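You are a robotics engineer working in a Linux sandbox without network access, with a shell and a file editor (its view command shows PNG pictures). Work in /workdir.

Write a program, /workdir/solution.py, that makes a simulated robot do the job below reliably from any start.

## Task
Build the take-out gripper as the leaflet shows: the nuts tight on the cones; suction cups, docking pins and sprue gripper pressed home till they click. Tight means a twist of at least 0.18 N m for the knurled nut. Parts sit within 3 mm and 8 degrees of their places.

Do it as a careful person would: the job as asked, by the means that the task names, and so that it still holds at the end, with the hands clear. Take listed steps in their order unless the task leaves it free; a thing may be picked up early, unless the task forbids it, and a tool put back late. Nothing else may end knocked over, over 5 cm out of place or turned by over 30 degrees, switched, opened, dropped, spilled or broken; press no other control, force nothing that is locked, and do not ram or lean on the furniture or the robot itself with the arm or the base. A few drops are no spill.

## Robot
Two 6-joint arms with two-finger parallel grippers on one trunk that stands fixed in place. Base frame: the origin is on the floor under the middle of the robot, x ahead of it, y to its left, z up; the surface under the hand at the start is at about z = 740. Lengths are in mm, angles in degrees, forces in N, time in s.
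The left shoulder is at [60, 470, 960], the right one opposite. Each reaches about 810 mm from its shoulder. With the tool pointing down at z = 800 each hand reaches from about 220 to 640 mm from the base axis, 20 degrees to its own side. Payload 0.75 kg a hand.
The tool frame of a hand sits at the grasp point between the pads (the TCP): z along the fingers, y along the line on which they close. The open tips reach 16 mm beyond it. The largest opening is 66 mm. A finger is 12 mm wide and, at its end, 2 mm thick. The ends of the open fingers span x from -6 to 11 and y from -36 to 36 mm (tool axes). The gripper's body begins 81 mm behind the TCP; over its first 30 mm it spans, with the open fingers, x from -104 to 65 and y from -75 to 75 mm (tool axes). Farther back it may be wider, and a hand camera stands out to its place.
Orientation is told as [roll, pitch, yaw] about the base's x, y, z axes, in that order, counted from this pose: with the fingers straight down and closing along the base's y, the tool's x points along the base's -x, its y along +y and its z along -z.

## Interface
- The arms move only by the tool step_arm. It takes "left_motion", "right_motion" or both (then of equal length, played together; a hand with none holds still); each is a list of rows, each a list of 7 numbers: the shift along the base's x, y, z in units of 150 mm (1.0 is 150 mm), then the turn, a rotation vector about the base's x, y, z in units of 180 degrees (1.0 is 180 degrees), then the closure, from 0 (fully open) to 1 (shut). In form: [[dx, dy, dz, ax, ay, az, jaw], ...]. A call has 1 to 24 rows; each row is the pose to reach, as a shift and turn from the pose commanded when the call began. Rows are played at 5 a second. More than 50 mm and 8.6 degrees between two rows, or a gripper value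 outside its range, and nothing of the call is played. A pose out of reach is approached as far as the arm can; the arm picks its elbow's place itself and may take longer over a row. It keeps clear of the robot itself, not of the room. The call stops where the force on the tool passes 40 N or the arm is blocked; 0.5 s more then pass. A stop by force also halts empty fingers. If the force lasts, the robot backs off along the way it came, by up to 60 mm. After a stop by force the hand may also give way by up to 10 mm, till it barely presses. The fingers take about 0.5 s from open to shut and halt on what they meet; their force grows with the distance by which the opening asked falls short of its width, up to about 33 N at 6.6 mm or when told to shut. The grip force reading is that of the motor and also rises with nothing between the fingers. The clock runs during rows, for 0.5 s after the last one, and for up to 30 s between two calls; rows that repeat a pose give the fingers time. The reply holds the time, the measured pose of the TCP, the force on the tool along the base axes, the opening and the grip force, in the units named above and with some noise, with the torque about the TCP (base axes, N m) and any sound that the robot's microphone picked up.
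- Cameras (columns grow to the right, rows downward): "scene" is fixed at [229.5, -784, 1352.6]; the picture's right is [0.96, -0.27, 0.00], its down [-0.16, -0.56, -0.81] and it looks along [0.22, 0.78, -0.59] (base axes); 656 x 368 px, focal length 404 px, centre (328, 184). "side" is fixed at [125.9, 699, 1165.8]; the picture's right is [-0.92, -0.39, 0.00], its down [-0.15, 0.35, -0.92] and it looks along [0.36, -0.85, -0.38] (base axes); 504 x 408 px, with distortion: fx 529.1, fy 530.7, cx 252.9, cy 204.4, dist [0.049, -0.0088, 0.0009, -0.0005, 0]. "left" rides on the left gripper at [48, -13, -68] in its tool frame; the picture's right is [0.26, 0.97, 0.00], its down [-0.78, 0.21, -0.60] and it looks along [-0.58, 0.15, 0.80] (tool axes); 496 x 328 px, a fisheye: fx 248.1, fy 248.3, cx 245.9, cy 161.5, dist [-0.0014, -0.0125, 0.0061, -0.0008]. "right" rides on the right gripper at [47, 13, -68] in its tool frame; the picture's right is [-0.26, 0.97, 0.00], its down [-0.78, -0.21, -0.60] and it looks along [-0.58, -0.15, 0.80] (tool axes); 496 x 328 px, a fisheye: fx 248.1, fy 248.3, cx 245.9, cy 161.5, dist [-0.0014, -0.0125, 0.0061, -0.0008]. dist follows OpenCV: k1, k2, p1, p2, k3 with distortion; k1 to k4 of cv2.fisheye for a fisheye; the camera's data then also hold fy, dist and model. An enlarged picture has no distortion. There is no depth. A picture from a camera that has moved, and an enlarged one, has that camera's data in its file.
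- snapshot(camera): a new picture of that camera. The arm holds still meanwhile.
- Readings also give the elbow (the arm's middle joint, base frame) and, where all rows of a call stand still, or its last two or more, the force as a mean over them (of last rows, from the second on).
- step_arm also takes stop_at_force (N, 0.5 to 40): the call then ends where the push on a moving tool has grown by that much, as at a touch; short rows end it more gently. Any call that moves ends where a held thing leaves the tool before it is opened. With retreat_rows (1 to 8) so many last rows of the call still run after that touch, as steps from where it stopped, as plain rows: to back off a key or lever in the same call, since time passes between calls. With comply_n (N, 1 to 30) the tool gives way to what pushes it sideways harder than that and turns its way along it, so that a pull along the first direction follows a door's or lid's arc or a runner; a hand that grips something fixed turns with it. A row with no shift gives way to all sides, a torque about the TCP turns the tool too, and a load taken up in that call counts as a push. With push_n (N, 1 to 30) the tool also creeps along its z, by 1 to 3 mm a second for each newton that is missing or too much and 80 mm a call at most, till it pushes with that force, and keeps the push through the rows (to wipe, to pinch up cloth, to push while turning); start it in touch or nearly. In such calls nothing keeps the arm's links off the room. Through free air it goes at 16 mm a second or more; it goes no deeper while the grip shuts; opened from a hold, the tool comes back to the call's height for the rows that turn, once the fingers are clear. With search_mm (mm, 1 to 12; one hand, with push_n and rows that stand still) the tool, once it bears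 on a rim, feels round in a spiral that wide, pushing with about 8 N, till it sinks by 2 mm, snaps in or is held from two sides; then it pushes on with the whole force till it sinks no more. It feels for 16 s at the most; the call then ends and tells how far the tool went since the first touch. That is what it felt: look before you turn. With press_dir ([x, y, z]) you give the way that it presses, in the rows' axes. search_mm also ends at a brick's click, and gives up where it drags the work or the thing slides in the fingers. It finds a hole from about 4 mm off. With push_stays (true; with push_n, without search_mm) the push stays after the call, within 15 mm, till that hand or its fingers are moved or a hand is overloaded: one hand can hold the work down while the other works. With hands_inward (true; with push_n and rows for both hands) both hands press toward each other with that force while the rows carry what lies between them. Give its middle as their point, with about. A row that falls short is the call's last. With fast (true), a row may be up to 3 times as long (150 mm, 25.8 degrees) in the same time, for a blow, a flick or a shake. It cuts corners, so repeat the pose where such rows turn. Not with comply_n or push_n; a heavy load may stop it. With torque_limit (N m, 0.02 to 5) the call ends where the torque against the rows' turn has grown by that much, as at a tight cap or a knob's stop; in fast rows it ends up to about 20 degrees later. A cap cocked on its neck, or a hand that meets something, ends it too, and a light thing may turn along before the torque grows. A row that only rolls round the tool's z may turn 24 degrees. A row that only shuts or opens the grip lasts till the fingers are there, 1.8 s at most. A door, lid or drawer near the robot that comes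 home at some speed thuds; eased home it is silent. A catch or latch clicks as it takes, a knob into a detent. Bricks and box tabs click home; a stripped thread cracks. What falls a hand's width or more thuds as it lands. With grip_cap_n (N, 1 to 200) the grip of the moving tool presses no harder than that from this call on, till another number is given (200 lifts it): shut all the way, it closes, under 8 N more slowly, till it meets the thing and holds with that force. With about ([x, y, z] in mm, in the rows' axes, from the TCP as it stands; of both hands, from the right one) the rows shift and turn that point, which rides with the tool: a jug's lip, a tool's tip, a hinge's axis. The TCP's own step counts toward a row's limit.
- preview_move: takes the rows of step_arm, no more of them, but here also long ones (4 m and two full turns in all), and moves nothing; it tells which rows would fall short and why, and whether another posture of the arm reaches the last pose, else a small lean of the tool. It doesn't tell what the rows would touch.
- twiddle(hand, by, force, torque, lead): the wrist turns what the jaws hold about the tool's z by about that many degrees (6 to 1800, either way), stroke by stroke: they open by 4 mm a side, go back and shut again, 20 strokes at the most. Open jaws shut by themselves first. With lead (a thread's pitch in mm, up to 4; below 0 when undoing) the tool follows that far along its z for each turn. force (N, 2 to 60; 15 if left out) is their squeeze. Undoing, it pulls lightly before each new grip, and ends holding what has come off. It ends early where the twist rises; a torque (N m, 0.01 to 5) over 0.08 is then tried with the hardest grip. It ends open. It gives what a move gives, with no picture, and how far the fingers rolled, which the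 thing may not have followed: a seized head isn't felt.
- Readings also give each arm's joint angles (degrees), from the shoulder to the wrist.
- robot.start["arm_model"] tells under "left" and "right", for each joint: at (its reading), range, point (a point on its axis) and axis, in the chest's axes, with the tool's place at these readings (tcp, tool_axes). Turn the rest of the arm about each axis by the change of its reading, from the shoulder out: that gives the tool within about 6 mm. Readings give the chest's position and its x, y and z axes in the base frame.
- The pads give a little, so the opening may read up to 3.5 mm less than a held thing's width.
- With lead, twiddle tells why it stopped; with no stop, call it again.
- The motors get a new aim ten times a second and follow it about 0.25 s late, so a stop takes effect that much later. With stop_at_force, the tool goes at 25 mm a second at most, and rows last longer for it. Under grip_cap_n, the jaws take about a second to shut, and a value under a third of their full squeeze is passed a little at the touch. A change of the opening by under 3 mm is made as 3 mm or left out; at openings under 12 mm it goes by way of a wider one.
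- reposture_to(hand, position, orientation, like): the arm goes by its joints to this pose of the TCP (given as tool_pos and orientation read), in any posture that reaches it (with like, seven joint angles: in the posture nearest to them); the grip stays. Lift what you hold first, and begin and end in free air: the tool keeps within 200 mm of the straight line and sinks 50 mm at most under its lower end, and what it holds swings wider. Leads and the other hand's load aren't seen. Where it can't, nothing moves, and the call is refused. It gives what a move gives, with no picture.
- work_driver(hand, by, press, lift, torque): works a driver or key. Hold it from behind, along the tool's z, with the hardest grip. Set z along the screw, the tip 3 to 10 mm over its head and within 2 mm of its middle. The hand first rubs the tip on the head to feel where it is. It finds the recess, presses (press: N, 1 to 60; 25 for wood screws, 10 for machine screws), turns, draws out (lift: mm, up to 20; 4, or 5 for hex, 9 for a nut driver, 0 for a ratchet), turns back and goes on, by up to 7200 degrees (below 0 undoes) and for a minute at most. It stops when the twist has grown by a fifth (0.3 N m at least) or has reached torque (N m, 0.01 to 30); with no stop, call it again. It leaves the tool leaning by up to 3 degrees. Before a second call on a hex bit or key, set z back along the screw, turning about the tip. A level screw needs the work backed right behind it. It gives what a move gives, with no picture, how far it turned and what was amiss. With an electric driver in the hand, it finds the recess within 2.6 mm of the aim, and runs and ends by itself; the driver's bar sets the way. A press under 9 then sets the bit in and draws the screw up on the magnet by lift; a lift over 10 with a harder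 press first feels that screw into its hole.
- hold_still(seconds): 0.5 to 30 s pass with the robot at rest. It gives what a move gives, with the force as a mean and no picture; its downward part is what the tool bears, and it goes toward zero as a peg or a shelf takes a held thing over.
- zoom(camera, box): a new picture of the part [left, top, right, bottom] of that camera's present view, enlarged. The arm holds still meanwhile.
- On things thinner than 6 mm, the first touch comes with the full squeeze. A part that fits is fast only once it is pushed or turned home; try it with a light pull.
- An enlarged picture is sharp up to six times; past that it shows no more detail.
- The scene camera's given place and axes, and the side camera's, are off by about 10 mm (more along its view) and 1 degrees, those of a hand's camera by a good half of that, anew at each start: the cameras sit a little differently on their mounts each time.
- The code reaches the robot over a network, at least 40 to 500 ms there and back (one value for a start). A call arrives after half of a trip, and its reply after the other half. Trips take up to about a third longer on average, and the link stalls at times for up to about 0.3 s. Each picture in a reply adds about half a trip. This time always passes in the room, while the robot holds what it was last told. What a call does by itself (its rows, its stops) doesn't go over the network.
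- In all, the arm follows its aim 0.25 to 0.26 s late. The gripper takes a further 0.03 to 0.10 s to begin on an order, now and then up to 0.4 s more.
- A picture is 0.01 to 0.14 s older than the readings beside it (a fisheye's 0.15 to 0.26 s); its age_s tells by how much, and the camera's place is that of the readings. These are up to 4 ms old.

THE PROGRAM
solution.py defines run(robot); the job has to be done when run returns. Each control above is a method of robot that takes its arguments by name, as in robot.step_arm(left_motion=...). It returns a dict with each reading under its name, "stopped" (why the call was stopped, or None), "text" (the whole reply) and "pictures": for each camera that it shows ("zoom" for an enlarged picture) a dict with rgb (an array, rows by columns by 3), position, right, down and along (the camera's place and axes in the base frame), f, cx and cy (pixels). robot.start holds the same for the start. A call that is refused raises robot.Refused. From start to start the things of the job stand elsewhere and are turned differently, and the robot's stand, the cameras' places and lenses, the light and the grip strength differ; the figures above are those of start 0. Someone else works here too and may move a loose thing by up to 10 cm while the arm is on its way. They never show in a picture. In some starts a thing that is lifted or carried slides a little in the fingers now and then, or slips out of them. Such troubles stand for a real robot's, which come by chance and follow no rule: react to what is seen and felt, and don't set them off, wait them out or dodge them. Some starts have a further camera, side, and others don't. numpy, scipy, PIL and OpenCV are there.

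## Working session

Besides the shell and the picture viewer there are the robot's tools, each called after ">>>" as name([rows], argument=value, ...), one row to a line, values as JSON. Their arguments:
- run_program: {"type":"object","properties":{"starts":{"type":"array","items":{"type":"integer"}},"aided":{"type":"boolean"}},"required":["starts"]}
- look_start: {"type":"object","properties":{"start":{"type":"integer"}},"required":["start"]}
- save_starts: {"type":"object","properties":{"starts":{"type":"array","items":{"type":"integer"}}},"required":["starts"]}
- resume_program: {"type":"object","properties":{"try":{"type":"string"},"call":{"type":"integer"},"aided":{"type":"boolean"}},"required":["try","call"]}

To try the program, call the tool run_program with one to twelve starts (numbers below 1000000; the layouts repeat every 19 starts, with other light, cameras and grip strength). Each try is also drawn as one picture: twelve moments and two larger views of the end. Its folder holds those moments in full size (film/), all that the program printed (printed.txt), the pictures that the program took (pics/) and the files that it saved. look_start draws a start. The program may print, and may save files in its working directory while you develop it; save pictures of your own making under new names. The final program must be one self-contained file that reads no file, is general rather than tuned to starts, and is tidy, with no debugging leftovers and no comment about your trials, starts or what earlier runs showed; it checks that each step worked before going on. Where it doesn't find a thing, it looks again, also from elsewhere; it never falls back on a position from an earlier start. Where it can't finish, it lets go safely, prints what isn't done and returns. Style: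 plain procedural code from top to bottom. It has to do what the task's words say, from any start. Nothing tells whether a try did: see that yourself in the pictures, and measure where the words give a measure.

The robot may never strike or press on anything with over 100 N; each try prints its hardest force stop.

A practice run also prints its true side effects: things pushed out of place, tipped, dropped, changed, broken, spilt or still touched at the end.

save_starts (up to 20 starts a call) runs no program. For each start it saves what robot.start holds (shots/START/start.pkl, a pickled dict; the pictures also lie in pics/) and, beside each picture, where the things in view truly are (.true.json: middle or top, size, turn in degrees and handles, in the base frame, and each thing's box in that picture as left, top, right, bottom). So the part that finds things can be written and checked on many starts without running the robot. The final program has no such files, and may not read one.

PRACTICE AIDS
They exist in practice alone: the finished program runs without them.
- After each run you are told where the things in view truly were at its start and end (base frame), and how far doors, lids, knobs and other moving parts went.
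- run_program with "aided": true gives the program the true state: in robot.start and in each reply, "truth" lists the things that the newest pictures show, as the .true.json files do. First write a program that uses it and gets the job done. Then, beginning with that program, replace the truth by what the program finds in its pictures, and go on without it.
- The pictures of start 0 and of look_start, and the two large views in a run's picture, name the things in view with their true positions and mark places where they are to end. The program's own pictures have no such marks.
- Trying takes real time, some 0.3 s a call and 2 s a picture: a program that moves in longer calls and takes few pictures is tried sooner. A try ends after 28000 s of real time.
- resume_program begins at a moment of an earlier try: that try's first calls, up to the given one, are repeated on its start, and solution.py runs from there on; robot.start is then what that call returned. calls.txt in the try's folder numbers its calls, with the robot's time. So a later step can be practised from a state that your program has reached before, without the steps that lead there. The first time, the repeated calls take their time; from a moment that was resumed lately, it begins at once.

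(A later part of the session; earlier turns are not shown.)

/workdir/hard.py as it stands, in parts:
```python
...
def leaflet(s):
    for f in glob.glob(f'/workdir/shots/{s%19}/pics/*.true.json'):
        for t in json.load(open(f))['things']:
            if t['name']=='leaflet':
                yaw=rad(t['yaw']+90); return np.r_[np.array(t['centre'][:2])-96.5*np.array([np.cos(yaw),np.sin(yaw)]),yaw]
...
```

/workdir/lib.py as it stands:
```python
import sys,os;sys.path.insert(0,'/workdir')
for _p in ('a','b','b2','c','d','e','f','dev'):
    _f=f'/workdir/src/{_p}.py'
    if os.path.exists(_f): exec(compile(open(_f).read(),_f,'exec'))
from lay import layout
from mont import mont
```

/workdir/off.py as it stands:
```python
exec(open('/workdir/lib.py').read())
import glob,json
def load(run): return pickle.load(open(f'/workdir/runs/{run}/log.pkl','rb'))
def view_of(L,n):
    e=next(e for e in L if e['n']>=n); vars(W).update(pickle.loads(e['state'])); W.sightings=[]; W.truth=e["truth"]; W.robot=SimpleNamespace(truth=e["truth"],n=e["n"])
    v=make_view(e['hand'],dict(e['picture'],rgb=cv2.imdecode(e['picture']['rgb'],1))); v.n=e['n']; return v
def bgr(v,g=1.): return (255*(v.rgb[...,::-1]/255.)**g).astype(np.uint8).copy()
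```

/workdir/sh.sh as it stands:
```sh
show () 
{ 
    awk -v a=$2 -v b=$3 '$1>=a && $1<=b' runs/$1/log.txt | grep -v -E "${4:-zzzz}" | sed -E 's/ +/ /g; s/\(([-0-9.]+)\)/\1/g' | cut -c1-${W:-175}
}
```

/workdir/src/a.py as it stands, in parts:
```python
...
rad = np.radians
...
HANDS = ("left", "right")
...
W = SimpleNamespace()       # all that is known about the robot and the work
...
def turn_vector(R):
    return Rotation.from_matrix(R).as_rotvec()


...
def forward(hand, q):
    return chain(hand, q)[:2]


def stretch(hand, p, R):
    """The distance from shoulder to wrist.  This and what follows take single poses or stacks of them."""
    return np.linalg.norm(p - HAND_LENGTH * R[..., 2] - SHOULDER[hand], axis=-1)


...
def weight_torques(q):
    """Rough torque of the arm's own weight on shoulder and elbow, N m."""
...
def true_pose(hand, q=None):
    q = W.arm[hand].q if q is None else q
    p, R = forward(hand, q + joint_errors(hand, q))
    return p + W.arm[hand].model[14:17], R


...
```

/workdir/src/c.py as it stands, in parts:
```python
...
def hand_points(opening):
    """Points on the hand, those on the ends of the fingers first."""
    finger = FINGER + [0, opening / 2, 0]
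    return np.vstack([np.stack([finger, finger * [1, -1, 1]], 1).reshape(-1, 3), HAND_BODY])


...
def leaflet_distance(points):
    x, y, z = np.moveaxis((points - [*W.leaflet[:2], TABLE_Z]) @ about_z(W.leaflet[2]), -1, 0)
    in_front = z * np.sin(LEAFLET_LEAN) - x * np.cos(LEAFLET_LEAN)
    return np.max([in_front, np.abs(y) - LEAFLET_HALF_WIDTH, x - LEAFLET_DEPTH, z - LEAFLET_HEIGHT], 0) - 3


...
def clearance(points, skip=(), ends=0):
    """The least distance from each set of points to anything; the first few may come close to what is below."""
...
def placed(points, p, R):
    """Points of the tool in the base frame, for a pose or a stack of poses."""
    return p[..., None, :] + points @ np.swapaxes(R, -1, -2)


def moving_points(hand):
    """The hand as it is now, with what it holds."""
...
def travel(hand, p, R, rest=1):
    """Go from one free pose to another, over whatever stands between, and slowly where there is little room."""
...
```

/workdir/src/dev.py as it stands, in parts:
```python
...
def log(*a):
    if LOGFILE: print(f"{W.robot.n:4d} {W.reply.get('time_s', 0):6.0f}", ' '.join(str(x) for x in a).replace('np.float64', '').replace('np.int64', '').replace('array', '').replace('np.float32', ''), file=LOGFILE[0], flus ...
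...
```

View /workdir/runs/023_start117/film.png

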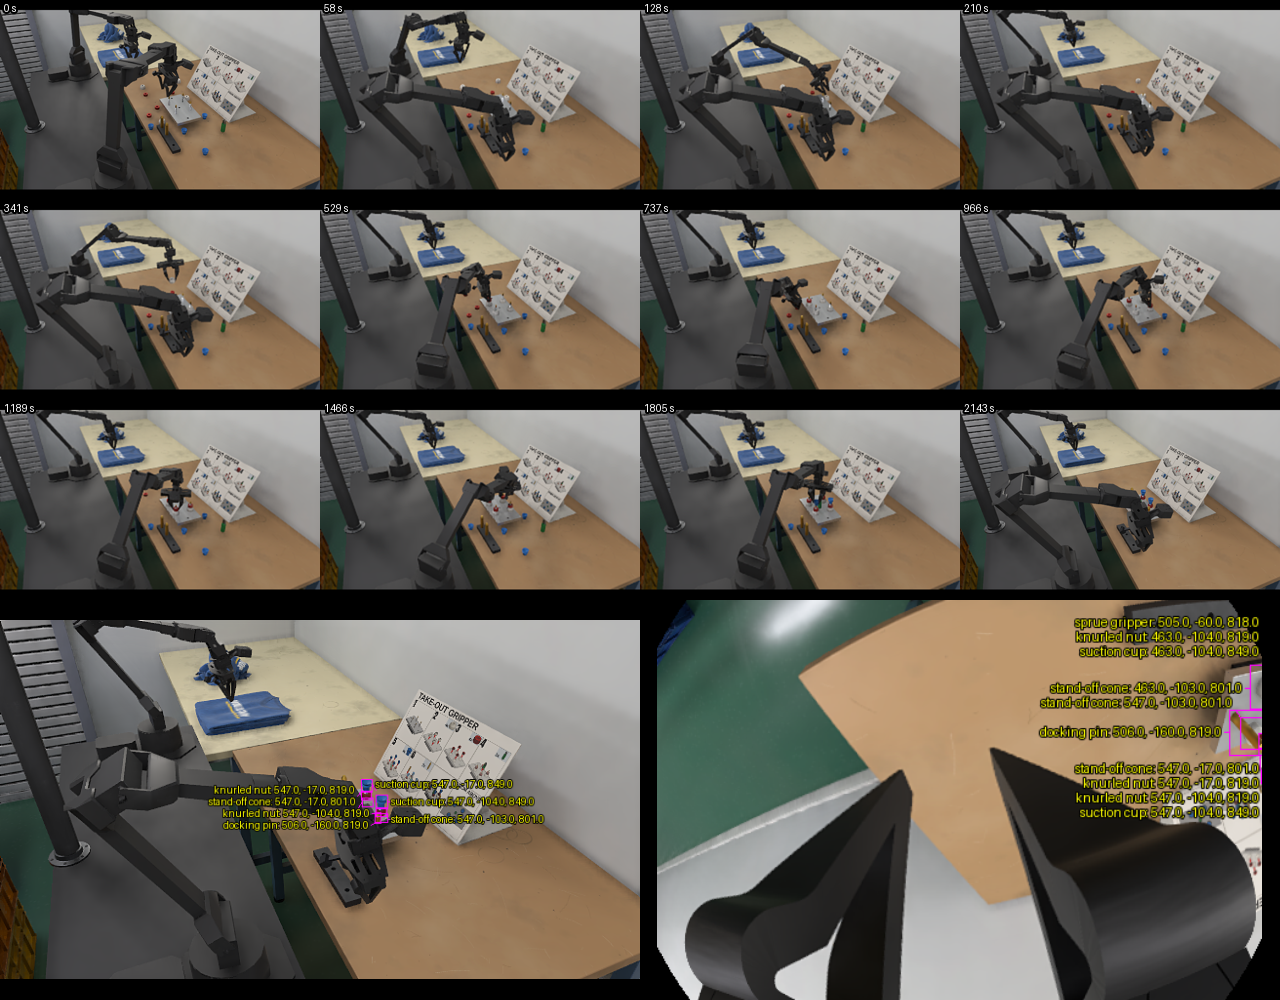

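```bash
cd /workdir; cat > t1.py <<'EOF'
exec(open('/workdir/off.py').read())
L=load('023_start117'); D=pickle.load(open('/workdir/runs/023_start117/drives.pkl','rb'))
for n0,n1 in ((48,51),(1182,1187)):
    v=view_of(L,n0+4); print('leaflet',W.leaflet, W.plate, [ (t['centre'],t['yaw']) for t in W.truth if 'leaf' in t['name']])
    for d in D:
        if n0<d[0]<=n1+1:
            n,hand,before,cmds,tgt,q=d[:6]; p,R=true_pose(hand,before); p2,R2=true_pose(hand,q)
            print(n,hand,p,R[:,2],'stretch %.0f'%stretch(hand,p,R),np.degrees(before),'clear %.0f'%clearance(placed(hand_points(40),p,R)),'leaf %.0f'%leaflet_distance(placed(hand_points(40),p,R)).min(),'->',p2,'stretch %.0f'%stretch(hand,p2,R2),np.degrees(q))
EOF
python3 t1.py; python3 - <<'EOF'
import sys;sys.path.insert(0,'/workdir')
exec(open('/workdir/hard.py').read().split("def setup")[0]); print(leaflet(3))
EOF
grep -n "plan cone" runs/023_start117/log.txt | head -3 | cut -c1-200
```

```text
leaflet [702.9 -21.7   0.1] [507.9 -63.7 790.   -0. ] [([795.0, -9.0, 873.0], -86.0)]
51 left [592.9  75.9 805.3] [ 0.3 -0.5 -0.8] stretch 554 [-33.2  54.4  58.6 -18.5  37.3  29.4] clear 4 leaf 91 -> [592.4  76.5 841.8] stretch 557 [-33.2  51.2  57.2 -15.9  42.2  26.3]
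52 left [592.4  76.5 841.8] [ 0.3 -0.4 -0.8] stretch 557 [-33.2  51.2  57.2 -15.9  42.2  26.3] clear 35 leaf 108 -> [613.1  57.9 806.2] stretch 564 [-33.7  57.8  54.  -19.7  32.2  30.4]
leaflet [702.9 -21.7   0.1] [508.1 -63.4 789.7  -0. ] [([795.0, -9.0, 873.0], -86.0)]
1183 right [ 511.1 -161.   894.5] [ 0.  0. -1.] stretch 559 [36.  42.5 56.6 -3.1 79.6  2.6] clear 22 leaf 201 -> [ 302.8 -497.3  976.4] stretch 294 [ -4.9 -27.7 133.8  -2.6  61.9  -1.1]
1187 left [444.2 -20.  864.1] [ 0.3 -0.1 -0.9] stretch 577 [-56.4  52.5  45.9  16.3  69.1 129.5] clear 3 leaf 261 -> [440.1 -20.  872.2] stretch 581 [-55.9  52.6  43.7  13.2  72.1 132.5]
1188 left [440.1 -20.  872.2] [ 0.3 -0.1 -1. ] stretch 581 [-55.9  52.6  43.7  13.2  72.1 132.5] clear 5 leaf 268 -> [ 371.6 -115.6  838.1] stretch 582 [-66.9  58.2  42.6  21.3  57.9 136.5]
None
29:  48    100 plan cone [618.2  58.4 740. ] [ 0. -0.  1.] [-42.  -43.5   0. ] left score 10.9 shift [-7.8 29.   0. ] z [ 0.4 -0.5 -0.8] False
32:  51    122 plan cone [618.2  58.4 740. ] [ 0. -0.  1.] [-42.  -43.5   0. ] left score 10.9 shift [-7.8 29.   0. ] z [ 0.4 -0.5 -0.8] False
46:  67    147 plan cone [394.6 -91.9 740. ] [-0.  0.  1.] [ 42.  -43.5   0. ] right score -5.0 shift None z [ 0.2 -0.5 -0.8] (([ 42. , -43.5,   0. ]), ([0., 0., 1.]))
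```

```bash
cd /workdir; cat > t2.py <<'EOF'
exec(open('/workdir/off.py').read())
L=load('023_start117'); D=pickle.load(open('/workdir/runs/023_start117/drives.pkl','rb'))
def drive(hand,path,**k):
    for i,q in enumerate(path):
        p,R=true_pose(hand,q); print(i+1,p,np.degrees(q),'clear %.0f'%clearance(placed(moving_points(hand),p,R)))
for n0,n2 in ((48,52),(1182,1188)):
    view_of(L,n0); q0=W.arm['left'].q.copy(); fr=W.arm['left'].friction.copy()
    view_of(L,n2+1); d=next(d for d in D if d[0]==n2); W.arm['left'].q=q0
    print('friction',np.degrees(fr).T.round(2).tolist())
    travel('left',*true_pose('left',d[4]))
EOF
python3 t2.py | grep -v -E "^([0-9]|1[0-2]) "
```

```text
friction [[-0.46, 0.0, -0.33, 0.27, 0.22, -0.34], [0.24, 0.69, 0.23, 0.26, 0.23, 0.33]]
13 [576.5  99.4 854.2] [-32.4  44.4  67.4 -16.2  39.3  24.4] clear 54
14 [592.4  84.4 836.1] [-32.7  49.6  62.2 -17.5  37.1  26.6] clear 31
15 [600.6  76.5 825.3] [-32.9  52.5  59.2 -18.2  35.8  27.9] clear 20
16 [605.9  71.2 817.6] [-33.   54.6  57.1 -18.8  35.   28.8] clear 16
17 [610.   67.2 811.3] [-33.1  56.2  55.5 -19.2  34.2  29.5] clear 13
18 [612.8  64.3 806.7] [-33.2  57.4  54.2 -19.5  33.7  30.1] clear 10
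19 [615.5  61.6 802. ] [-33.3  58.6  53.  -19.8  33.2  30.6] clear 8
friction [[1.86, 1.9, 2.26, -1.24, -2.26, 2.14], [0.22, 0.95, 0.3, 0.2, 0.11, 0.35]]
13 [487.6 250.5 990.8] [-30.9  13.   88.6  11.1  62.9  65. ] clear 230
14 [492.2 219.1 985. ] [-34.   16.6  84.7  11.9  62.7  70.8] clear 224
15 [494.2 187.2 978.4] [-37.   20.1  80.8  12.7  62.6  76.6] clear 215
16 [493.5 155.3 970.8] [-40.   23.6  77.   13.5  62.4  82.2] clear 191
17 [490.1 123.4 962.5] [-43.   27.1  73.3  14.3  62.3  87.8] clear 169
18 [484.2  91.8 953.5] [-46.   30.5  69.5  15.   62.1  93.4] clear 150
19 [475.7  60.7 943.7] [-48.9  33.9  65.8  15.8  62.   98.9] clear 135
20 [464.6  30.3 933.3] [-51.8  37.2  62.1  16.6  61.9 104.4] clear 124
21 [451.3   1.1 922.5] [-54.7  40.6  58.5  17.3  61.7 109.8] clear 114
22 [439.3 -21.  913.6] [-56.9  43.1  55.7  17.9  61.6 114. ] clear 105
23 [427.8 -39.4 905.7] [-58.9  45.4  53.3  18.4  61.5 117.6] clear 32
24 [415.3 -57.4 897.5] [-60.8  47.6  50.9  18.9  61.4 121.2] clear 37
25 [398.4 -78.8 887.1] [-63.2  50.4  47.9  19.5  61.3 125.7] clear 47
26 [379.7 -99.5 876.1] [-65.6  53.2  44.8  20.2  61.2 130.3] clear 71
27 [ 366.4 -112.7  868.6] [-67.3  55.1  42.7  20.6  61.1 133.3] clear 27
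28 [ 355.9 -122.3  862.8] [-68.5  56.5  41.2  20.9  61.1 135.6] clear 23
29 [ 350.7 -126.9  856.6] [-69.1  57.4  40.7  21.2  60.6 136.6] clear 21
30 [ 350.7 -126.9  849.4] [-69.1  57.8  41.3  21.4  59.7 136.2] clear 15
31 [ 350.6 -126.8  842.2] [-69.1  58.2  41.8  21.6  58.7 135.7] clear 10
```

```bash
cd /workdir; cat > t3.py <<'EOF'
exec(open('/workdir/off.py').read())
run=sys.argv[1]; hand0=sys.argv[2]; lo,hi=int(sys.argv[3]),int(sys.argv[4])
D=pickle.load(open(f'/workdir/runs/{run}/drives.pkl','rb'))
for d in D:
    n,hand,before,cmds,tgt,q=d[:6]
    if hand==hand0 and lo<=n<=hi and d[7]:
        pc,Rc=forward(hand,cmds[-1]); p,R=forward(hand,q); pt,Rt=forward(hand,tgt)
        print(n,len(cmds),p,'cmd-read',pc-p,np.degrees(turn_vector(Rc@R.T)),'read-target',p-pt,'bias',np.degrees(d[9][:,0]))
EOF
python3 t3.py 023_start117 left 25 70; python3 t3.py 023_start117 left 140 175 | head;  python3 t3.py 023_start117 left 900 1210 | tail -22
```

```text
27 19 [ 350.    58.3 1063.6] cmd-read [-1.5 -0.2 10.3] [-0.9 -0.5 -0.1] read-target [-0.3 -2.9 -9.5] bias [-0.2 -0.2 -0.5 -0.1  0.2 -0.5]
29 10 [433.   27.4 921.5] cmd-read [ 3.5 -0.4  7.7] [-0.7 -0.8 -0.1] read-target [ 0.   2.5 -1.5] bias [ 0.1 -1.  -1.  -0.1  0.6  0.3]
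31 7 [471.1  28.2 886. ] cmd-read [ 4.5 -2.3 13. ] [-1.8 -1.2 -0.2] read-target [ 0.5 -0.8  0.1] bias [-0.  -1.  -1.2 -0.1  0.4  0.1]
33 12 [423.5 -34.5 874.7] cmd-read [ 1.  -2.3 11.3] [-1.1 -0.8  0.3] read-target [-1.6 -1.3 -2.5] bias [ 0.  -1.4 -0.4 -0.2 -0.1  0.2]
35 11 [462.5 -12.5 874.2] cmd-read [ 3.8 -0.2  7.3] [-0.6 -0.8  0.2] read-target [ 0.7 -0.1  4.2] bias [ 0.1 -1.5 -0.6 -0.1  0.2  0. ]
38 14 [487.8   2.8 895.7] cmd-read [ 3.7 -2.2 14. ] [-1.3 -1.1  0.5] read-target [-0.   3.2 -5.3] bias [-0.  -1.2 -0.4  0.6 -0.1 -0.6]
41 16 [245.2 156.4 945.9] cmd-read [-0.3 -2.4  9.6] [-1.3 -0.8 -0.7] read-target [ 1.6 -2.2  5.8] bias [-0.1 -1.5 -0.5  0.1 -0.5 -0. ]
43 12 [515.6 157.9 931.1] cmd-read [ 4.3 -1.5 11.5] [-1.  -1.3  0.1] read-target [-3.5  1.6 -8.7] bias [-0.  -0.6 -0.6 -0.2  0.3  0.1]
45 11 [508.5 351.2 945.1] cmd-read [ 1.3  1.7 14.8] [-0.5 -2.   0.7] read-target [ 6.3 -1.1  5.1] bias [-0.1 -0.8 -1.8  0.1  0.3 -0.3]
47 11 [254.8 365.6 944.1] cmd-read [-0.6 -2.7  3.1] [-0.4 -0.7 -0. ] read-target [ 0.5 -0.   4. ] bias [ 0.  -1.1 -0.2 -0.2  0.  -0.2]
51 5 [588.4  80.  837.5] cmd-read [ 2.9 -1.3 14.1] [-0.8 -1.1  0. ] read-target [-0.4  0.7 -3.5] bias [-0.5  0.  -0.3  0.3  0.2 -0.3]
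52 6 [608.9  60.3 801.4] cmd-read [-1.7 -4.  -5.1] [ 0.1  0.3 -0.9] read-target [-2.4 -3.7  4.1] bias [-0.5 -0.4  0.  -0.3 -0.2  0.4]
55 1 [611.5  64.2 796.9] cmd-read [ 1.3  1.2 -4.2] [ 0.2  0.2 -0.2] read-target [ 0.5  0.2 -0.4] bias [ 0.  -0.  -0.8 -0.4  0.5  0.5]
56 2 [611.2  63.2 785.4] cmd-read [-3.3 -2.2 -6.2] [ 0.3  0.5 -0.7] read-target [ 0.3 -0.7  0.1] bias [-0.  -0.1 -0.6 -0.4  0.3  0.7]
67 3 [601.8  91.4 804.8] cmd-read [ 5.1  0.7 15.2] [-0.7 -1.1  0. ] read-target [-0.4  0.3 -1.6] bias [-0.  -0.1 -0.6 -0.2  0.4  0.5]
68 20 [299.5 496.6 981.7] cmd-read [ -5.7   5.4 -16.1] [-0.8  1.2  0.4] read-target [ 6.4 -4.8 22.9] bias [-0.  -0.2 -0.6 -0.3  0.3  0.5]
140 13 [601.5  93.3 798. ] cmd-read [ -3.3   1.6 -11.5] [ 0.9  0.4 -0.4] read-target [0.3 2.2 0.1] bias [ 0.  -0.6  1.  -1.2 -0.8  0.4]
142 1 [598.5  89.2 794.8] cmd-read [-0.3 -1.6 -4.9] [ 0.5 -0.  -0.6] read-target [-3.5 -1.7 -3.1] bias [-0.3 -0.2  0.1  0.4 -0.2  0.1]
143 1 [601.3  89.9 781.7] cmd-read [ 2.5  1.5 -4.5] [ 0.3 -0.5 -0.2] read-target [-0.6 -0.8 -0.3] bias [-0.1 -0.2 -0.5  0.4  0.2  0.2]
144 3 [602.7  89.4 769.4] cmd-read [ 0.8  2.6 -6.7] [ 0.4 -0.1 -0.1] read-target [ 0.9 -1.1  1.3] bias [-0.  -0.2 -0.3  0.3 -0.1  0.3]
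150 3 [603.3  90.2 779.5] cmd-read [ 2.4  1.5 10.7] [ 0.2 -0.7 -0.1] read-target [ 1.6 -1.1  3.1] bias [-0.  -0.3 -0.3  0.3 -0.1  0.3]
151 3 [603.9  90.7 803.7] cmd-read [ 2.2  1.3 12.3] [ 0.1 -1.  -0.3] read-target [ 0.4  0.2 -0.6] bias [-0.  -0.2 -0.2  0.5  0.   0. ]
154 25 [466.5 -97.6 885.5] cmd-read [-5.8  1.  -8.3] [-0.3  1.1 -0.6] read-target [ 4.6 -0.5 -1.1] bias [-0.  -0.3 -0.2  0.5  0.1  0.2]
156 2 [461.7 -98.8 877.5] cmd-read [-1.5  2.7 13.2] [-1.9  0.4 -0.1] read-target [-0.4 -1.7  2.9] bias [ 0.1 -2.   2.9 -1.2 -1.8  0.4]
1187 5 [440.1 -13.5 871.1] cmd-read [-0.6 -2.1 10.4] [ 0.7 -1.1 -1.5] read-target [ -4.2  -0.  -31.9] bias [ 1.9  1.9  2.3 -1.2 -2.3  2.1]
1188 15 [ 373.7 -109.5  836.3] cmd-read [ -2.    3.2 -11.5] [ 2.5 -0.8 -0.2] read-target [20.7 11.3 -4.1] bias [ 1.9  0.6 -0.6  1.1  0.9  1. ]
1191 16 [ 377.6 -131.3  849.1] cmd-read [0.3 1.4 0.8] [-3.4 -0.2 -2.8] read-target [  5.   5. -15.] bias [-0.   0.6 -1.3  1.4  1.5  0.3]
1192 2 [ 377.7 -139.2  862.6] cmd-read [ 0.8  1.9 11.4] [-4.3 -1.1 -3.3] read-target [ 5.2 -2.9 14.5] bias [ 0.6 -4.5  7.4 -2.  -8.5  2.8]
1193 1 [ 373.  -134.6  850.9] cmd-read [-0.5  3.3 -9.6] [-2.7  0.1 -3.2] read-target [0.5 1.7 2.8] bias [ 0.7 -4.   8.1 -3.8 -8.4  5. ]
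1194 1 [ 372.9 -136.7  848.6] cmd-read [ 1.   1.2 -5. ] [-3.1 -0.5 -3.3] read-target [ 0.4 -0.4  0.5] bias [ 0.7 -3.3  6.8 -4.2 -7.7  5.4]
1195 7 [ 370.4 -135.5  808.6] cmd-read [-3.9 -0.3 -8.7] [-3.2 -0.1 -3.2] read-target [-2.   0.9  1.1] bias [ 0.7 -3.3  6.9 -4.1 -7.7  5.5]
1201 3 [ 370.4 -134.4  809.5] cmd-read [ 0.4 -6.5 23.1] [-5.6 -1.6 -3.3] read-target [-1.2  2.2 -5.6] bias [ 0.9 -2.9  6.2 -4.5 -7.6  6. ]
1202 3 [ 370.3 -134.2  833.4] cmd-read [-0.4 -6.  22. ] [-5.3 -1.5 -3.6] read-target [-0.2  0.2 -1.1] bias [ 0.9 -3.   6.2 -4.5 -7.7  5.8]
1204 21 [501.9  45.  868.2] cmd-read [  0.4   4.8 -10.8] [-2.5 -1.1 -2.3] read-target [-3.1  1.9  4.2] bias [ 0.9 -3.   6.1 -4.5 -7.6  5.8]
1206 3 [502.8  47.  847.1] cmd-read [ 3.8 -0.1 -3.3] [-3.4 -1.4 -2.9] read-target [-2.4  4.  -4.6] bias [ 1.  -1.7  4.3 -4.6 -6.4  6.3]
1207 1 [504.9  41.3 861.1] cmd-read [ 6.1 -0.9 14.5] [-4.3 -3.2 -3.2] read-target [-0.3 -1.8  4.4] bias [ 1.  -1.7  3.6 -5.2 -6.5  6.8]
1208 5 [506.5  42.4 852.3] cmd-read [ 0.7  3.1 -9.5] [-2.7 -1.  -3.1] read-target [ 1.3 -0.6  0.6] bias [ 1.  -1.5  3.8 -5.2 -6.7  7. ]
```

```bash
cd /workdir; cat > t4.py <<'EOF'
exec(open('/workdir/off.py').read())
np.set_printoptions(precision=2)
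for r in sorted(glob.glob('/workdir/runs/02[23]_*')):
    D=pickle.load(open(r+'/drives.pkl','rb'))
    stops={h:min([int(l.split()[0]) for l in open(r+'/log.txt') if '!!' in l and h in l]+[9999]) for h in HANDS}
    for hand in HANDS:
        S=[d for d in D if d[1]==hand and d[0]<stops[hand] and d[7] and not d[8]]
        out=[]
        for j in (1,2):
            T=[d for d in S if d[6][j] and abs(d[5][j]-d[2][j])>rad(0.5)]
            if len(T)<12: continue
            A=np.array([[1,d[6][j],weight_torques(d[5])[j-1],d[11]] for d in T]); y=np.degrees([d[3][-1][j]-d[5][j] for d in T])
            x=np.linalg.lstsq(A,y,rcond=None)[0]; x0=np.linalg.lstsq(A[:,:2],y,rcond=None)[0]
            out.append(f'j{j+1} n{len(T)} {x} sd {np.std(y-A@x):.2f} (was {np.std(y-A[:,:2]@x0):.2f}) tq {A[:,2].min():.1f}..{A[:,2].max():.1f}')
        print(r[-12:],hand[0],*out)
EOF
python3 t4.py
```

```text
022_start100 l j2 n51 [ 0.24  0.74 -0.17  0.02] sd 0.23 (was 0.41) tq 2.4..10.7 j3 n40 [ 0.24  0.42 -0.19 -0.02] sd 0.34 (was 0.35) tq 2.9..4.6
022_start100 r j2 n54 [ 0.39  0.89 -0.16  0.02] sd 0.28 (was 0.40) tq 2.4..10.8 j3 n49 [-0.68  0.62 -0.02 -0.13] sd 0.54 (was 0.54) tq 3.9..4.5
022_start102 l j2 n70 [ 0.71  0.86 -0.21 -0.06] sd 0.24 (was 0.41) tq 2.5..11.3 j3 n60 [ 0.8   0.39 -0.3  -0.15] sd 0.46 (was 0.48) tq 3.2..4.7
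022_start102 r j2 n91 [ 0.57  0.92 -0.16  0.04] sd 0.34 (was 0.47) tq 2.4..11.6 j3 n81 [ 0.27  0.41 -0.33 -0.16] sd 0.67 (was 0.69) tq 3.3..4.9
022_start105 l j2 n64 [-0.01  0.74 -0.12  0.27] sd 0.24 (was 0.35) tq 2.5..10.6 j3 n52 [ 0.92  0.35 -0.46  0.02] sd 0.57 (was 0.63) tq 2.2..4.5
022_start105 r j2 n23 [-0.01  0.7  -0.11 -0.09] sd 0.27 (was 0.37) tq 2.5..10.9 j3 n31 [-1.14  0.55  0.06 -0.43] sd 0.47 (was 0.49) tq 3.8..4.3
022_start106 l j2 n74 [ 0.06  0.79 -0.14 -0.02] sd 0.20 (was 0.32) tq 2.5..11.4 j3 n59 [ 0.05  0.44 -0.16 -0.14] sd 0.40 (was 0.41) tq 3.1..4.7
022_start106 r j2 n32 [ 0.67  0.87 -0.21  0.13] sd 0.17 (was 0.46) tq 2.4..10.8 j3 n35 [-1.3   0.39  0.17  0.07] sd 0.32 (was 0.32) tq 3.8..4.6
022_start107 l j2 n54 [ 0.4   0.76 -0.17 -0.07] sd 0.25 (was 0.46) tq 2.4..10.9 j3 n49 [ 0.83  0.36 -0.39 -0.08] sd 0.42 (was 0.45) tq 2.9..4.6
022_start107 r j2 n38 [ 0.62  0.72 -0.2   0.05] sd 0.23 (was 0.48) tq 2.4..10.2 j3 n28 [-2.66  0.52  0.49 -0.58] sd 0.28 (was 0.33) tq 3.7..4.3
022_start108 l j2 n55 [ 0.5   0.84 -0.21  0.08] sd 0.28 (was 0.56) tq 2.4..11.4 j3 n35 [ 0.84  0.25 -0.3  -0.25] sd 0.33 (was 0.39) tq 2.9..4.8
022_start108 r j2 n58 [ 0.22  0.76 -0.16 -0.04] sd 0.24 (was 0.43) tq 2.3..11.1 j3 n49 [ 0.19  0.2  -0.16  0.02] sd 0.39 (was 0.40) tq 2.5..4.4
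022_start109 l j2 n50 [ 0.12  0.73 -0.14 -0.12] sd 0.18 (was 0.37) tq 2.4..10.7 j3 n40 [ 0.54  0.42 -0.27 -0.03] sd 0.28 (was 0.29) tq 3.0..4.4
022_start109 r j2 n92 [ 0.57  0.8  -0.19  0.02] sd 0.19 (was 0.45) tq 2.4..11.2 j3 n80 [-0.76  0.35  0.05 -0.11] sd 0.44 (was 0.44) tq 2.3..4.8
022_start110 l j2 n82 [ 0.52  0.9  -0.17 -0.17] sd 0.28 (was 0.40) tq 2.3..11.0 j3 n72 [ 1.68  0.56 -0.61  0.18] sd 0.55 (was 0.58) tq 3.4..4.8
022_start110 r j2 n52 [ 0.59  0.92 -0.18 -0.18] sd 0.21 (was 0.37) tq 2.5..11.1 j3 n49 [ 1.97  0.39 -0.66  0.33] sd 0.54 (was 0.54) tq 4.0..4.8
022_start111 l j2 n59 [ 0.1   0.82 -0.14 -0.1 ] sd 0.21 (was 0.33) tq 2.5..11.1 j3 n47 [ 0.58  0.42 -0.31  0.08] sd 0.50 (was 0.51) tq 2.8..4.7
022_start111 r j2 n24 [ 0.3   0.85 -0.16  0.  ] sd 0.31 (was 0.40) tq 2.5..10.9 j3 n28 [-1.59  0.58  0.21  0.  ] sd 0.61 (was 0.61) tq 4.0..4.6
022_start112 l j2 n56 [ 0.17  0.69 -0.15 -0.16] sd 0.19 (was 0.39) tq 2.4..11.2 j3 n47 [ 0.13  0.34 -0.19  0.33] sd 0.34 (was 0.37) tq 2.8..4.5
022_start112 r j2 n25 [ 0.54  0.75 -0.19 -0.04] sd 0.10 (was 0.41) tq 2.4..10.3 j3 n22 [-0.16  0.47 -0.11 -0.32] sd 0.20 (was 0.21) tq 3.4..4.4
/022_start95 l j2 n77 [ 0.96  0.89 -0.25 -0.1 ] sd 0.20 (was 0.58) tq 2.3..10.9 j3 n70 [-0.5   0.39  0.03  0.11] sd 0.35 (was 0.36) tq 2.9..4.7
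/022_start95 r j2 n61 [ 0.4   0.8  -0.17 -0.04] sd 0.22 (was 0.41) tq 2.4..11.1 j3 n50 [ 0.58  0.35 -0.29 -0.07] sd 0.32 (was 0.34) tq 2.9..4.5
/022_start97 l j2 n60 [ 0.06  0.76 -0.16  0.04] sd 0.20 (was 0.36) tq 2.5..10.2 j3 n42 [ 0.55  0.29 -0.22 -0.08] sd 0.29 (was 0.32) tq 1.9..4.3
/022_start97 r j2 n24 [ 0.69  0.83 -0.2   0.21] sd 0.25 (was 0.52) tq 2.4..10.9 j3 n20 [-0.3   0.43 -0.1  -0.55] sd 0.48 (was 0.53) tq 3.5..4.6
023_start114 l j2 n21 [ 0.62  0.9  -0.2  -0.11] sd 0.15 (was 0.52) tq 2.4..10.9 j3 n21 [-0.97  0.43  0.08  0.09] sd 0.30 (was 0.30) tq 3.9..4.6
023_start114 r j2 n30 [ 0.39  0.84 -0.17 -0.29] sd 0.23 (was 0.48) tq 2.4..11.1 j3 n25 [ 5.57  0.27 -1.48  0.92] sd 0.38 (was 0.48) tq 3.9..4.5
023_start115 l j2 n66 [ 0.2   0.68 -0.16  0.05] sd 0.25 (was 0.39) tq 2.4..10.3 j3 n47 [-0.09  0.29 -0.12 -0.03] sd 0.36 (was 0.36) tq 2.3..4.3
023_start115 r j2 n31 [ 0.45  0.93 -0.18  0.32] sd 0.32 (was 0.52) tq 2.4..11.2 j3 n29 [ 0.03  0.3  -0.13 -1.03] sd 0.65 (was 0.79) tq 3.1..4.8
023_start117 l
023_start117 r j2 n42 [ 0.29  0.75 -0.15 -0.08] sd 0.26 (was 0.36) tq 2.4..10.9 j3 n45 [-5.31  0.56  1.06 -0.42] sd 0.56 (was 0.59) tq 3.6..4.5
023_start118 l j2 n75 [ 0.31  0.74 -0.17 -0.09] sd 0.26 (was 0.48) tq 2.3..11.5 j3 n56 [-1.7   0.38  0.3  -0.27] sd 0.51 (was 0.53) tq 3.2..4.8
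023_start118 r j2 n28 [ 0.47  0.8  -0.18 -0.34] sd 0.20 (was 0.50) tq 2.5..10.8 j3 n27 [-1.13  0.51  0.09  0.9 ] sd 0.46 (was 0.54) tq 3.9..4.3
023_start119 l j2 n67 [ 0.4   0.82 -0.18  0.18] sd 0.22 (was 0.44) tq 2.4..11.2 j3 n64 [ 0.13  0.54 -0.12 -0.38] sd 0.40 (was 0.43) tq 2.7..4.6
023_start119 r j2 n29 [ 0.77  0.83 -0.23  0.17] sd 0.21 (was 0.52) tq 2.4..10.6 j3 n30 [ 4.55  0.44 -1.2   0.15] sd 0.37 (was 0.40) tq 4.0..4.4
023_start120 l j2 n67 [ 0.56  0.77 -0.2  -0.05] sd 0.17 (was 0.52) tq 2.3..10.7 j3 n49 [-0.43  0.43 -0.    0.2 ] sd 0.28 (was 0.29) tq 2.3..4.6
023_start120 r j2 n42 [ 0.26  0.74 -0.16 -0.1 ] sd 0.15 (was 0.34) tq 2.4..10.4 j3 n30 [-0.13  0.44 -0.1   0.13] sd 0.20 (was 0.21) tq 3.4..4.3
023_start122 l j2 n64 [ 0.74  0.74 -0.21  0.01] sd 0.20 (was 0.52) tq 2.3..11.3 j3 n51 [ 0.43  0.45 -0.26 -0.06] sd 0.40 (was 0.42) tq 2.8..4.8
023_start122 r j2 n44 [ 0.5   0.86 -0.18 -0.18] sd 0.24 (was 0.45) tq 2.4..11.2 j3 n39 [ 1.5   0.35 -0.51  0.12] sd 0.33 (was 0.35) tq 3.7..4.5
023_start123 l j2 n38 [ 0.18  0.74 -0.16 -0.06] sd 0.14 (was 0.33) tq 2.5..10.9 j3 n28 [ 0.23  0.39 -0.19 -0.13] sd 0.27 (was 0.31) tq 2.7..4.8
023_start123 r
023_start126 l j2 n55 [ 0.43  0.82 -0.18  0.07] sd 0.24 (was 0.46) tq 2.4..11.0 j3 n47 [ 0.91  0.31 -0.35 -0.32] sd 0.37 (was 0.42) tq 3.0..4.6
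023_start126 r j2 n42 [ 0.25  0.74 -0.15  0.09] sd 0.21 (was 0.41) tq 2.4..10.2 j3 n34 [-0.38  0.57 -0.08 -0.17] sd 0.28 (was 0.29) tq 1.8..4.3
023_start130 l j2 n58 [ 0.59  0.81 -0.2   0.12] sd 0.22 (was 0.42) tq 2.5..11.1 j3 n62 [-0.64  0.31  0.05 -0.3 ] sd 0.42 (was 0.44) tq 2.7..4.7
023_start130 r j2 n32 [ 0.54  0.81 -0.18  0.  ] sd 0.21 (was 0.35) tq 2.5..10.9 j3 n38 [ 1.3   0.28 -0.45  0.  ] sd 0.40 (was 0.40) tq 4.0..4.6
023_start131 l j2 n65 [ 0.17  0.75 -0.14  0.02] sd 0.20 (was 0.38) tq 2.4..11.1 j3 n61 [-0.16  0.33 -0.14  0.  ] sd 0.38 (was 0.39) tq 2.5..4.4
023_start131 r j2 n25 [ 0.59  0.74 -0.21  0.1 ] sd 0.18 (was 0.44) tq 2.4..10.3 j3 n22 [ 2.49  0.4  -0.72 -0.41] sd 0.24 (was 0.32) tq 3.4..4.3
023_start132 l j2 n54 [ 0.17  0.86 -0.14 -0.19] sd 0.33 (was 0.46) tq 2.5..10.8 j3 n44 [ 0.2   0.37 -0.22  0.34] sd 0.52 (was 0.54) tq 2.7..4.5
023_start132 r j2 n39 [ 0.76  0.85 -0.2  -0.02] sd 0.34 (was 0.53) tq 2.5..10.9 j3 n47 [ 1.76  0.28 -0.6  -0.02] sd 0.67 (was 0.67) tq 4.0..4.7
```

```bash
cd /workdir; head -3 runs/023_start117/texts.txt | cut -c1-600; cat src/x4.py; . ./sh.sh; W=200; show 023_start118 380 400 'zzz' | head -40; show 023_start130 566 580 'zzz' | head -30
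```

```text
1 t=0.9 reposture_to {'hand': 'left', 'position': [318.1000000000001, 154.4, 1022.6], 'orientation': [0.8999999999999982, 0.8000000000000138, -0.19999999999999746], 'like': [50.7, 10.4, 0.0, 83.8, 0.1, 87.0, 50.4]} stopped=None gap=66.0,66.0 | 
2 t=1.7 reposture_to {'hand': 'right', 'position': [378.1000000000001, -174.99999999999997, 995.3], 'orientation': [-0.8000000000000037, 1.0000000000000142, 0.30000000000000526], 'like': [42.8, 16.2, 0.0, 80.8, 0.1, 84.4, 42.4]} stopped=None gap=66.0,66.0 | 
3 t=5.2 step_arm {'left_motion': (14, [-0.134, 2.314, -0.415, 0.0, -0.063, 0.039, 0.0])} stopped=None gap=66.0,66.0 | 

def run(robot):
    robot = Spy(robot); begin(robot)
    hand = 'right'; arm = W.arm[hand]
    drive(hand, [joints_for(hand, np.array([400., -250, 900]), attitude(0.6, 0.1))], rest=2)
    out = []
    for j in (4, 3):
        for rest in (1, 4):
            for d in [0.12] * 10 + [-0.12] * 14 + [0.3] * 5 + [-0.3] * 5:
                c = arm.command.copy(); c[j] += rad(d); q0 = arm.q.copy()
                play_commands(hand, [c], rest)
                out.append((j, rest, d, np.degrees(arm.q - q0), np.degrees(arm.command - arm.q), W.reply[hand + '_joint angles']))
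    pickle.dump(out, open('out.pkl', 'wb'))
 381 628 plate 90 116 [-0.2 -0.4 0.4] [-0.2 0.1 -0.1]
 388 635 creep [ -0.7 1.2 -11.4] 1.8 [ 6.2 -29.2 37.3 -12.1 -22.8 6.3]
 389 636 creep [-1.4 -0.6 -9.6] 2.5 [ 6.2 -26.4 34. -13.6 -20.1 11.2]
 390 637 creep [-0.5 -0.7 -7. ] 2.7 [ 6.1 -21.9 27.7 -14. -19.4 11.1]
 391 638 creep [ 1.1 0.4 -4.3] -0.8 [ 6. -17.7 28.4 -14.9 -23.8 11.8]
 392 639 creep [ 0.9 -0. -5.1] -0.8 [ 6.1 -14.8 31.1 -15.4 -23.8 11.1]
 392 639 down err [1. 1.1 5.9] F [0.6 0.5 0.7] Tz -0.04 gap 39.4
 393 640 TROUBLE the right fingers met something on their way down
 394 642 tighten right [-21. 100. 110.]
 396 643 plate 132 145 [-0. -0.2 0.4] [-0.1 0.1 -0.1]
 569 928 plate 120 137 [-0.5 0.2 0.8] [-0.3 -0.1 0. ]
 574 933 creep [ -0.7 -0.1 -12.1] 1.7 [ 2.3 -13.3 -7.2 3.8 3.6 1. ]
 575 934 creep [ -1.2 -1.1 -10.4] 0.2 [ 2.8 -10.9 -4.7 1.8 -5.1 2.5]
 576 935 creep [ 1. 0.5 -10.2] 0.8 [ 2.3 -10.1 -0.5 2.3 -5.7 2.4]
 576 935 down err [0.6 1.2 9.4] F [-1.9 -2. 1.3] Tz -0.01 gap 40.0
 577 936 TROUBLE the right fingers met something on their way down
 578 938 tighten right [-21. 110. 120.]
 580 939 plate 129 147 [-0.5 0.1 0.3] [-0.2 -0.1 0. ]
```

```bash
cd /workdir; . ./sh.sh; W=200; show 023_start132 700 1010 'creep|steer|grip ' | cut -c1-150 | head -150
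```

```text
 700 1321 twists [0.06, 0.36, 0.19] 0.08
 701 1321 in place nut (([-0.1, 0.3, 0.1]), 0.77, 51, 0.78) ('TRUE', [463.0, -4.0, 819.0], 81.0, 0)
 702 1324 plan nut [417.4 260.5 740. ] [ 0. -0. 1.] [ 42. -43.5 22. ] left score -2.7 shift None z [-0.5 -0.3 -0.8] (([ 42. , -43.5, 22. ]), ([0., 0.,
 706 1337 inspect nut [417.3 260.2 740. ] (([-0., -0., 0.]), 0.89, 2.1, 1.0, 0.9, 0.0) ('TRUE', [422.0, 260.0, 747.0], -2.0, 0)
 713 1347 down err [-1.2 0.9 -0.5] F [ 1.2 -0.3 1.3] Tz -0.01 gap 35.9
 714 1348 shut err [-1.3 -0.1 -0.8] F [ 3.1 -0.6 2.4] Tz 0.02 gap 25.0
 717 1351 inhand nut [ 8.4 -0. 17.9] (([-0.9, -0. , -0.2]), ([-0.1, 0.4, 0. ]), 0.81, 48) None
 720 1360 plate 96 100 [ 0.4 -0.2 -0.6] [-0.1 0. -0.1]
 720 1360 inhand nut [ 7.5 -0. 17.7] (([ 0.2, -0. , -0.1]), ([ 0. , 0.2, -0. ]), 0.89, 57) None
 726 1367 aimed [-0.1 0.5 8.1]
 732 1374 entering 52.4 err [-0.6 0. -4.2] [-5.5, 5.5, 0.0] 1.5
 735 1378 sunk 48.8 err [ 0.5 0.8 -7.8] [2.2, -2.8, 2.1]
 739 1383 lowered 31.0 err [ 0.5 -0.3 -0.5] F [ 3.6 -3.5 2.1] Tz 0.01 gap 24.9
 743 1388 in place nut (([ 0.4, -0.1, 8.9]), 0.91, 60, 0.82) ('TRUE', [547.0, -4.0, 828.0], 97.0, 0)
 743 1388 confirm 1.0 0.81
 743 1388 tighten right [-39. 90. 90.]
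 746 1399 plate 122 147 [-0.4 0. 0.1] [-0.1 -0.1 -0.1]
 751 1406 down err [-1.1 -1.4 0. ] F [-1.5 -1.8 1.7] Tz 0.02 gap 39.8
 757 1417 stroke 90 err [-1. 1.6 -0.3] F [-11.2 -11.7 6.3] Tz 0.04 gap 25.1
 763 1429 stroke 90 err [-0.8 1.1 -0. ] F [-5.6 -7.9 3.9] Tz 0.04 gap 25.6
 770 1442 stroke 90 err [-1.1 0.9 -1.8] F [-6.3 -8.7 2.8] Tz 0.03 gap 25.1
 772 1444 in place nut (([0.2, 0.1, 7.8]), 0.73, 48, 0.75) ('TRUE', [547.0, -4.0, 827.0], -178.0, 0)
 777 1453 TROUBLE the fingers did not shut on the nut
 779 1457 tighten right [-39. 90. 90.]
 782 1460 plate 131 156 [ 0.3 -0.3 -0.4] [0.1 0. 0. ]
 793 1474 down err [-0.1 0.7 13.7] F [-3.8 -2.6 1.2] Tz 0.03 gap 40.3
 794 1475 TROUBLE the right fingers met something on their way down
 795 1477 tighten right [-39. 90. 90.]
 797 1479 plate 133 158 [ 0.1 -0.1 -0.3] [ 0.1 -0. 0. ]
 803 1487 down err [-0.3 -0.3 0.2] F [-2.9 -0.8 0.8] Tz 0.05 gap 40.3
 806 1493 stroke 90 err [1.1 1.2 0.9] F [-7. -9.4 4.7] Tz 0.03 gap 26.0
 813 1507 stroke 90 err [2.2 0.7 0.6] F [ 0.6 -3.3 2.3] Tz 0.13 gap 25.0
 818 1518 stroke 90 err [ 0.2 0.8 -0.2] F [-3.8 -6.3 0.8] Tz 0.01 gap 25.7
 820 1520 in place nut (([0.2, 0. , 6.8]), 0.64, 42, 0.75) ('TRUE', [547.0, -4.0, 826.0], -99.0, 0)
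 824 1530 stroke 90 err [ 0.4 0.7 -0.7] F [-3.4 -6.8 3. ] Tz 0.07 gap 25.0
 828 1541 stroke 90 err [ 1.4 1.1 -0.2] F [-4.8 -7.1 3.8] Tz 0.1 gap 25.9
 835 1554 stroke 90 err [-0.8 0.7 -0.4] F [-4.2 -5.6 1.7] Tz 0.07 gap 24.9
 837 1556 in place nut (([ 0.1, -0.3, 5.5]), 0.7, 46, 0.76) ('TRUE', [547.0, -4.0, 825.0], -1.0, 0)
 842 1567 stroke 90 err [0.3 0.9 0.3] F [-5.6 -7.4 4.4] Tz 0.04 gap 25.9
 846 1577 stroke 90 err [1.1 1.1 0.4] F [-5.3 -7.8 3.5] Tz 0.04 gap 25.0
 850 1587 stroke 90 err [-0.6 0.8 -0.3] F [-4.1 -5.5 1. ] Tz 0.04 gap 25.0
 852 1589 in place nut (([-0.1, -0.2, 4.4]), 0.65, 43, 0.74) ('TRUE', [547.0, -4.0, 823.0], 74.0, 0)
 855 1598 stroke 90 err [1.7 0.6 1.4] F [-3.7 -6.1 2.7] Tz 0.1 gap 26.0
 861 1612 stroke 90 err [ 1.6 1. -0.4] F [-5.9 -8.4 3.5] Tz 0.09 gap 25.0
 867 1624 stroke 90 err [-0.4 1. -0.2] F [-5. -7.4 2.4] Tz 0.06 gap 25.9
 869 1626 in place nut (([-0.2, -0.2, 3.4]), 0.64, 42, 0.73) ('TRUE', [547.0, -4.0, 822.0], 157.0, 0)
 874 1637 stroke 90 err [ 0.1 0.6 -0.8] F [-2.3 -5.3 3.6] Tz 0.05 gap 25.0
 881 1651 stroke 90 err [0.9 0.9 0.7] F [-2.7 -5.4 1.9] Tz 0.08 gap 25.9
 887 1664 stroke 90 err [-0.2 0.8 -0.5] F [-3.6 -7. 2.6] Tz 0.05 gap 25.0
 889 1666 in place nut (([ 0.1, -0.1, 2.1]), 0.59, 39, 0.75) ('TRUE', [547.0, -4.0, 821.0], -109.0, 0)
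 893 1677 stroke 90 err [2. 0.8 0.2] F [-4.1 -6.4 1.5] Tz 0.08 gap 26.0
 898 1688 stroke 90 err [1.8 0.7 0.6] F [-2.3 -5.5 2.2] Tz 0.11 gap 25.0
 903 1700 stroke 90 err [ 0.7 1.1 -0.3] F [-4.7 -7. 4. ] Tz 0.06 gap 26.0
 905 1702 in place nut (([-0.3, 0.1, 0.1]), 0.58, 38, 0.77) ('TRUE', [547.0, -4.0, 820.0], -21.0, 0)
 909 1712 stroke 90 err [1.3 0.8 0.5] F [-3.5 -5.5 3.1] Tz 0.07 gap 25.0
 915 1725 stroke 90 err [ 0.7 0.9 -0.7] F [-5.4 -7. 2.7] Tz 0.05 gap 26.0
 919 1732 !! [] stopped in row 12 (right hand): the torque grew by the amount asked; the commanded pose is now the measured one
 919 1736 stroke 90 err [ 2.1 -0.2 -0.3] F [1.9 3.9 2.2] Tz -0.32 gap 25.0
 921 1737 in place nut (([-0.2, 0. , 0.1]), 0.64, 42, 0.72) ('TRUE', [547.0, -4.0, 819.0], 86.0, 0)
 927 1747 stroke 18 err [-0.6 -3.5 -0.7] F [13.7 11.5 -4.8] Tz 0.21 gap 25.7
 934 1756 stroke 18 err [-0.2 -2. 1.1] F [ 8. 4.7 -1.1] Tz 0.13 gap 25.9
 940 1764 stroke 18 err [-0.2 -1.3 0.7] F [ 6.9 5.4 -2.8] Tz 0.1 gap 24.9
 941 1766 twists [0.14, 0.06, 0.04] 0.065
 942 1766 in place nut (([-0. , -0.1, 0.3]), 0.79, 52, 0.74) ('TRUE', [547.0, -4.0, 819.0], 83.0, 0)
 947 1772 !! [] stopped in row 13 (right hand): the torque grew by the amount asked; the commanded pose is now the measured one
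 947 1777 stroke 90 err [-9.7 -3.6 -1.5] F [-1.3 1.3 4.5] Tz 0.0 gap 23.6
 949 1778 in place nut (([ 0. , -0.1, 0.1]), 0.71, 47, 0.75) ('TRUE', [547.0, -4.0, 819.0], 83.0, 0)
 953 1786 stroke 18 err [-0.7 -3.3 0.1] F [17.9 14.7 -1. ] Tz 0.15 gap 25.9
 959 1794 TROUBLE the fingers did not shut on the nut
 961 1798 tighten right [-39. 90. 90.]
 964 1801 plate 138 162 [-0.1 -0.1 -0. ] [ 0. -0.1 -0. ]
 970 1809 down err [-2. -0.7 0.2] F [-7.9 -5.6 0.5] Tz -0.02 gap 40.1
 973 1811 !! [] stopped in row 8 (right hand): the held thing left the tool; the commanded pose is now the measured one
 973 1815 stroke 90 err [-14.6 -15.1 -6.2] F [-3.1 -1.2 -0.5] Tz 0.02 gap 0.0
 975 1816 in place nut (([ 0.1, -0.2, 0.3]), 0.83, 55, 0.76) ('TRUE', [547.0, -4.0, 819.0], 83.0, 0)
 981 1826 stroke 18 err [-0.2 -2.9 1.7] F [12. 9.7 -3.9] Tz 0.23 gap 25.6
 988 1835 stroke 18 err [-1. -4. -4.9] F [ 9. 6.6 -4.9] Tz 0.18 gap 25.1
 993 1842 stroke 18 err [ 1.4 1.1 -0.4] F [ 7.9 6.3 -3.7] Tz 0.09 gap 25.9
 994 1844 twists [0.15, 0.1, 0.01] 0.08
 995 1844 in place nut (([-0.2, -0.3, 0.3]), 0.73, 48, 0.73) ('TRUE', [547.0, -4.0, 819.0], 68.0, 0)
1000 1851 TROUBLE the fingers did not shut on the nut
1002 1855 tighten right [-39. 90. 90.]
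1005 1858 plate 141 165 [0.2 0.1 0.3] [-0.1 0.1 -0. ]
```

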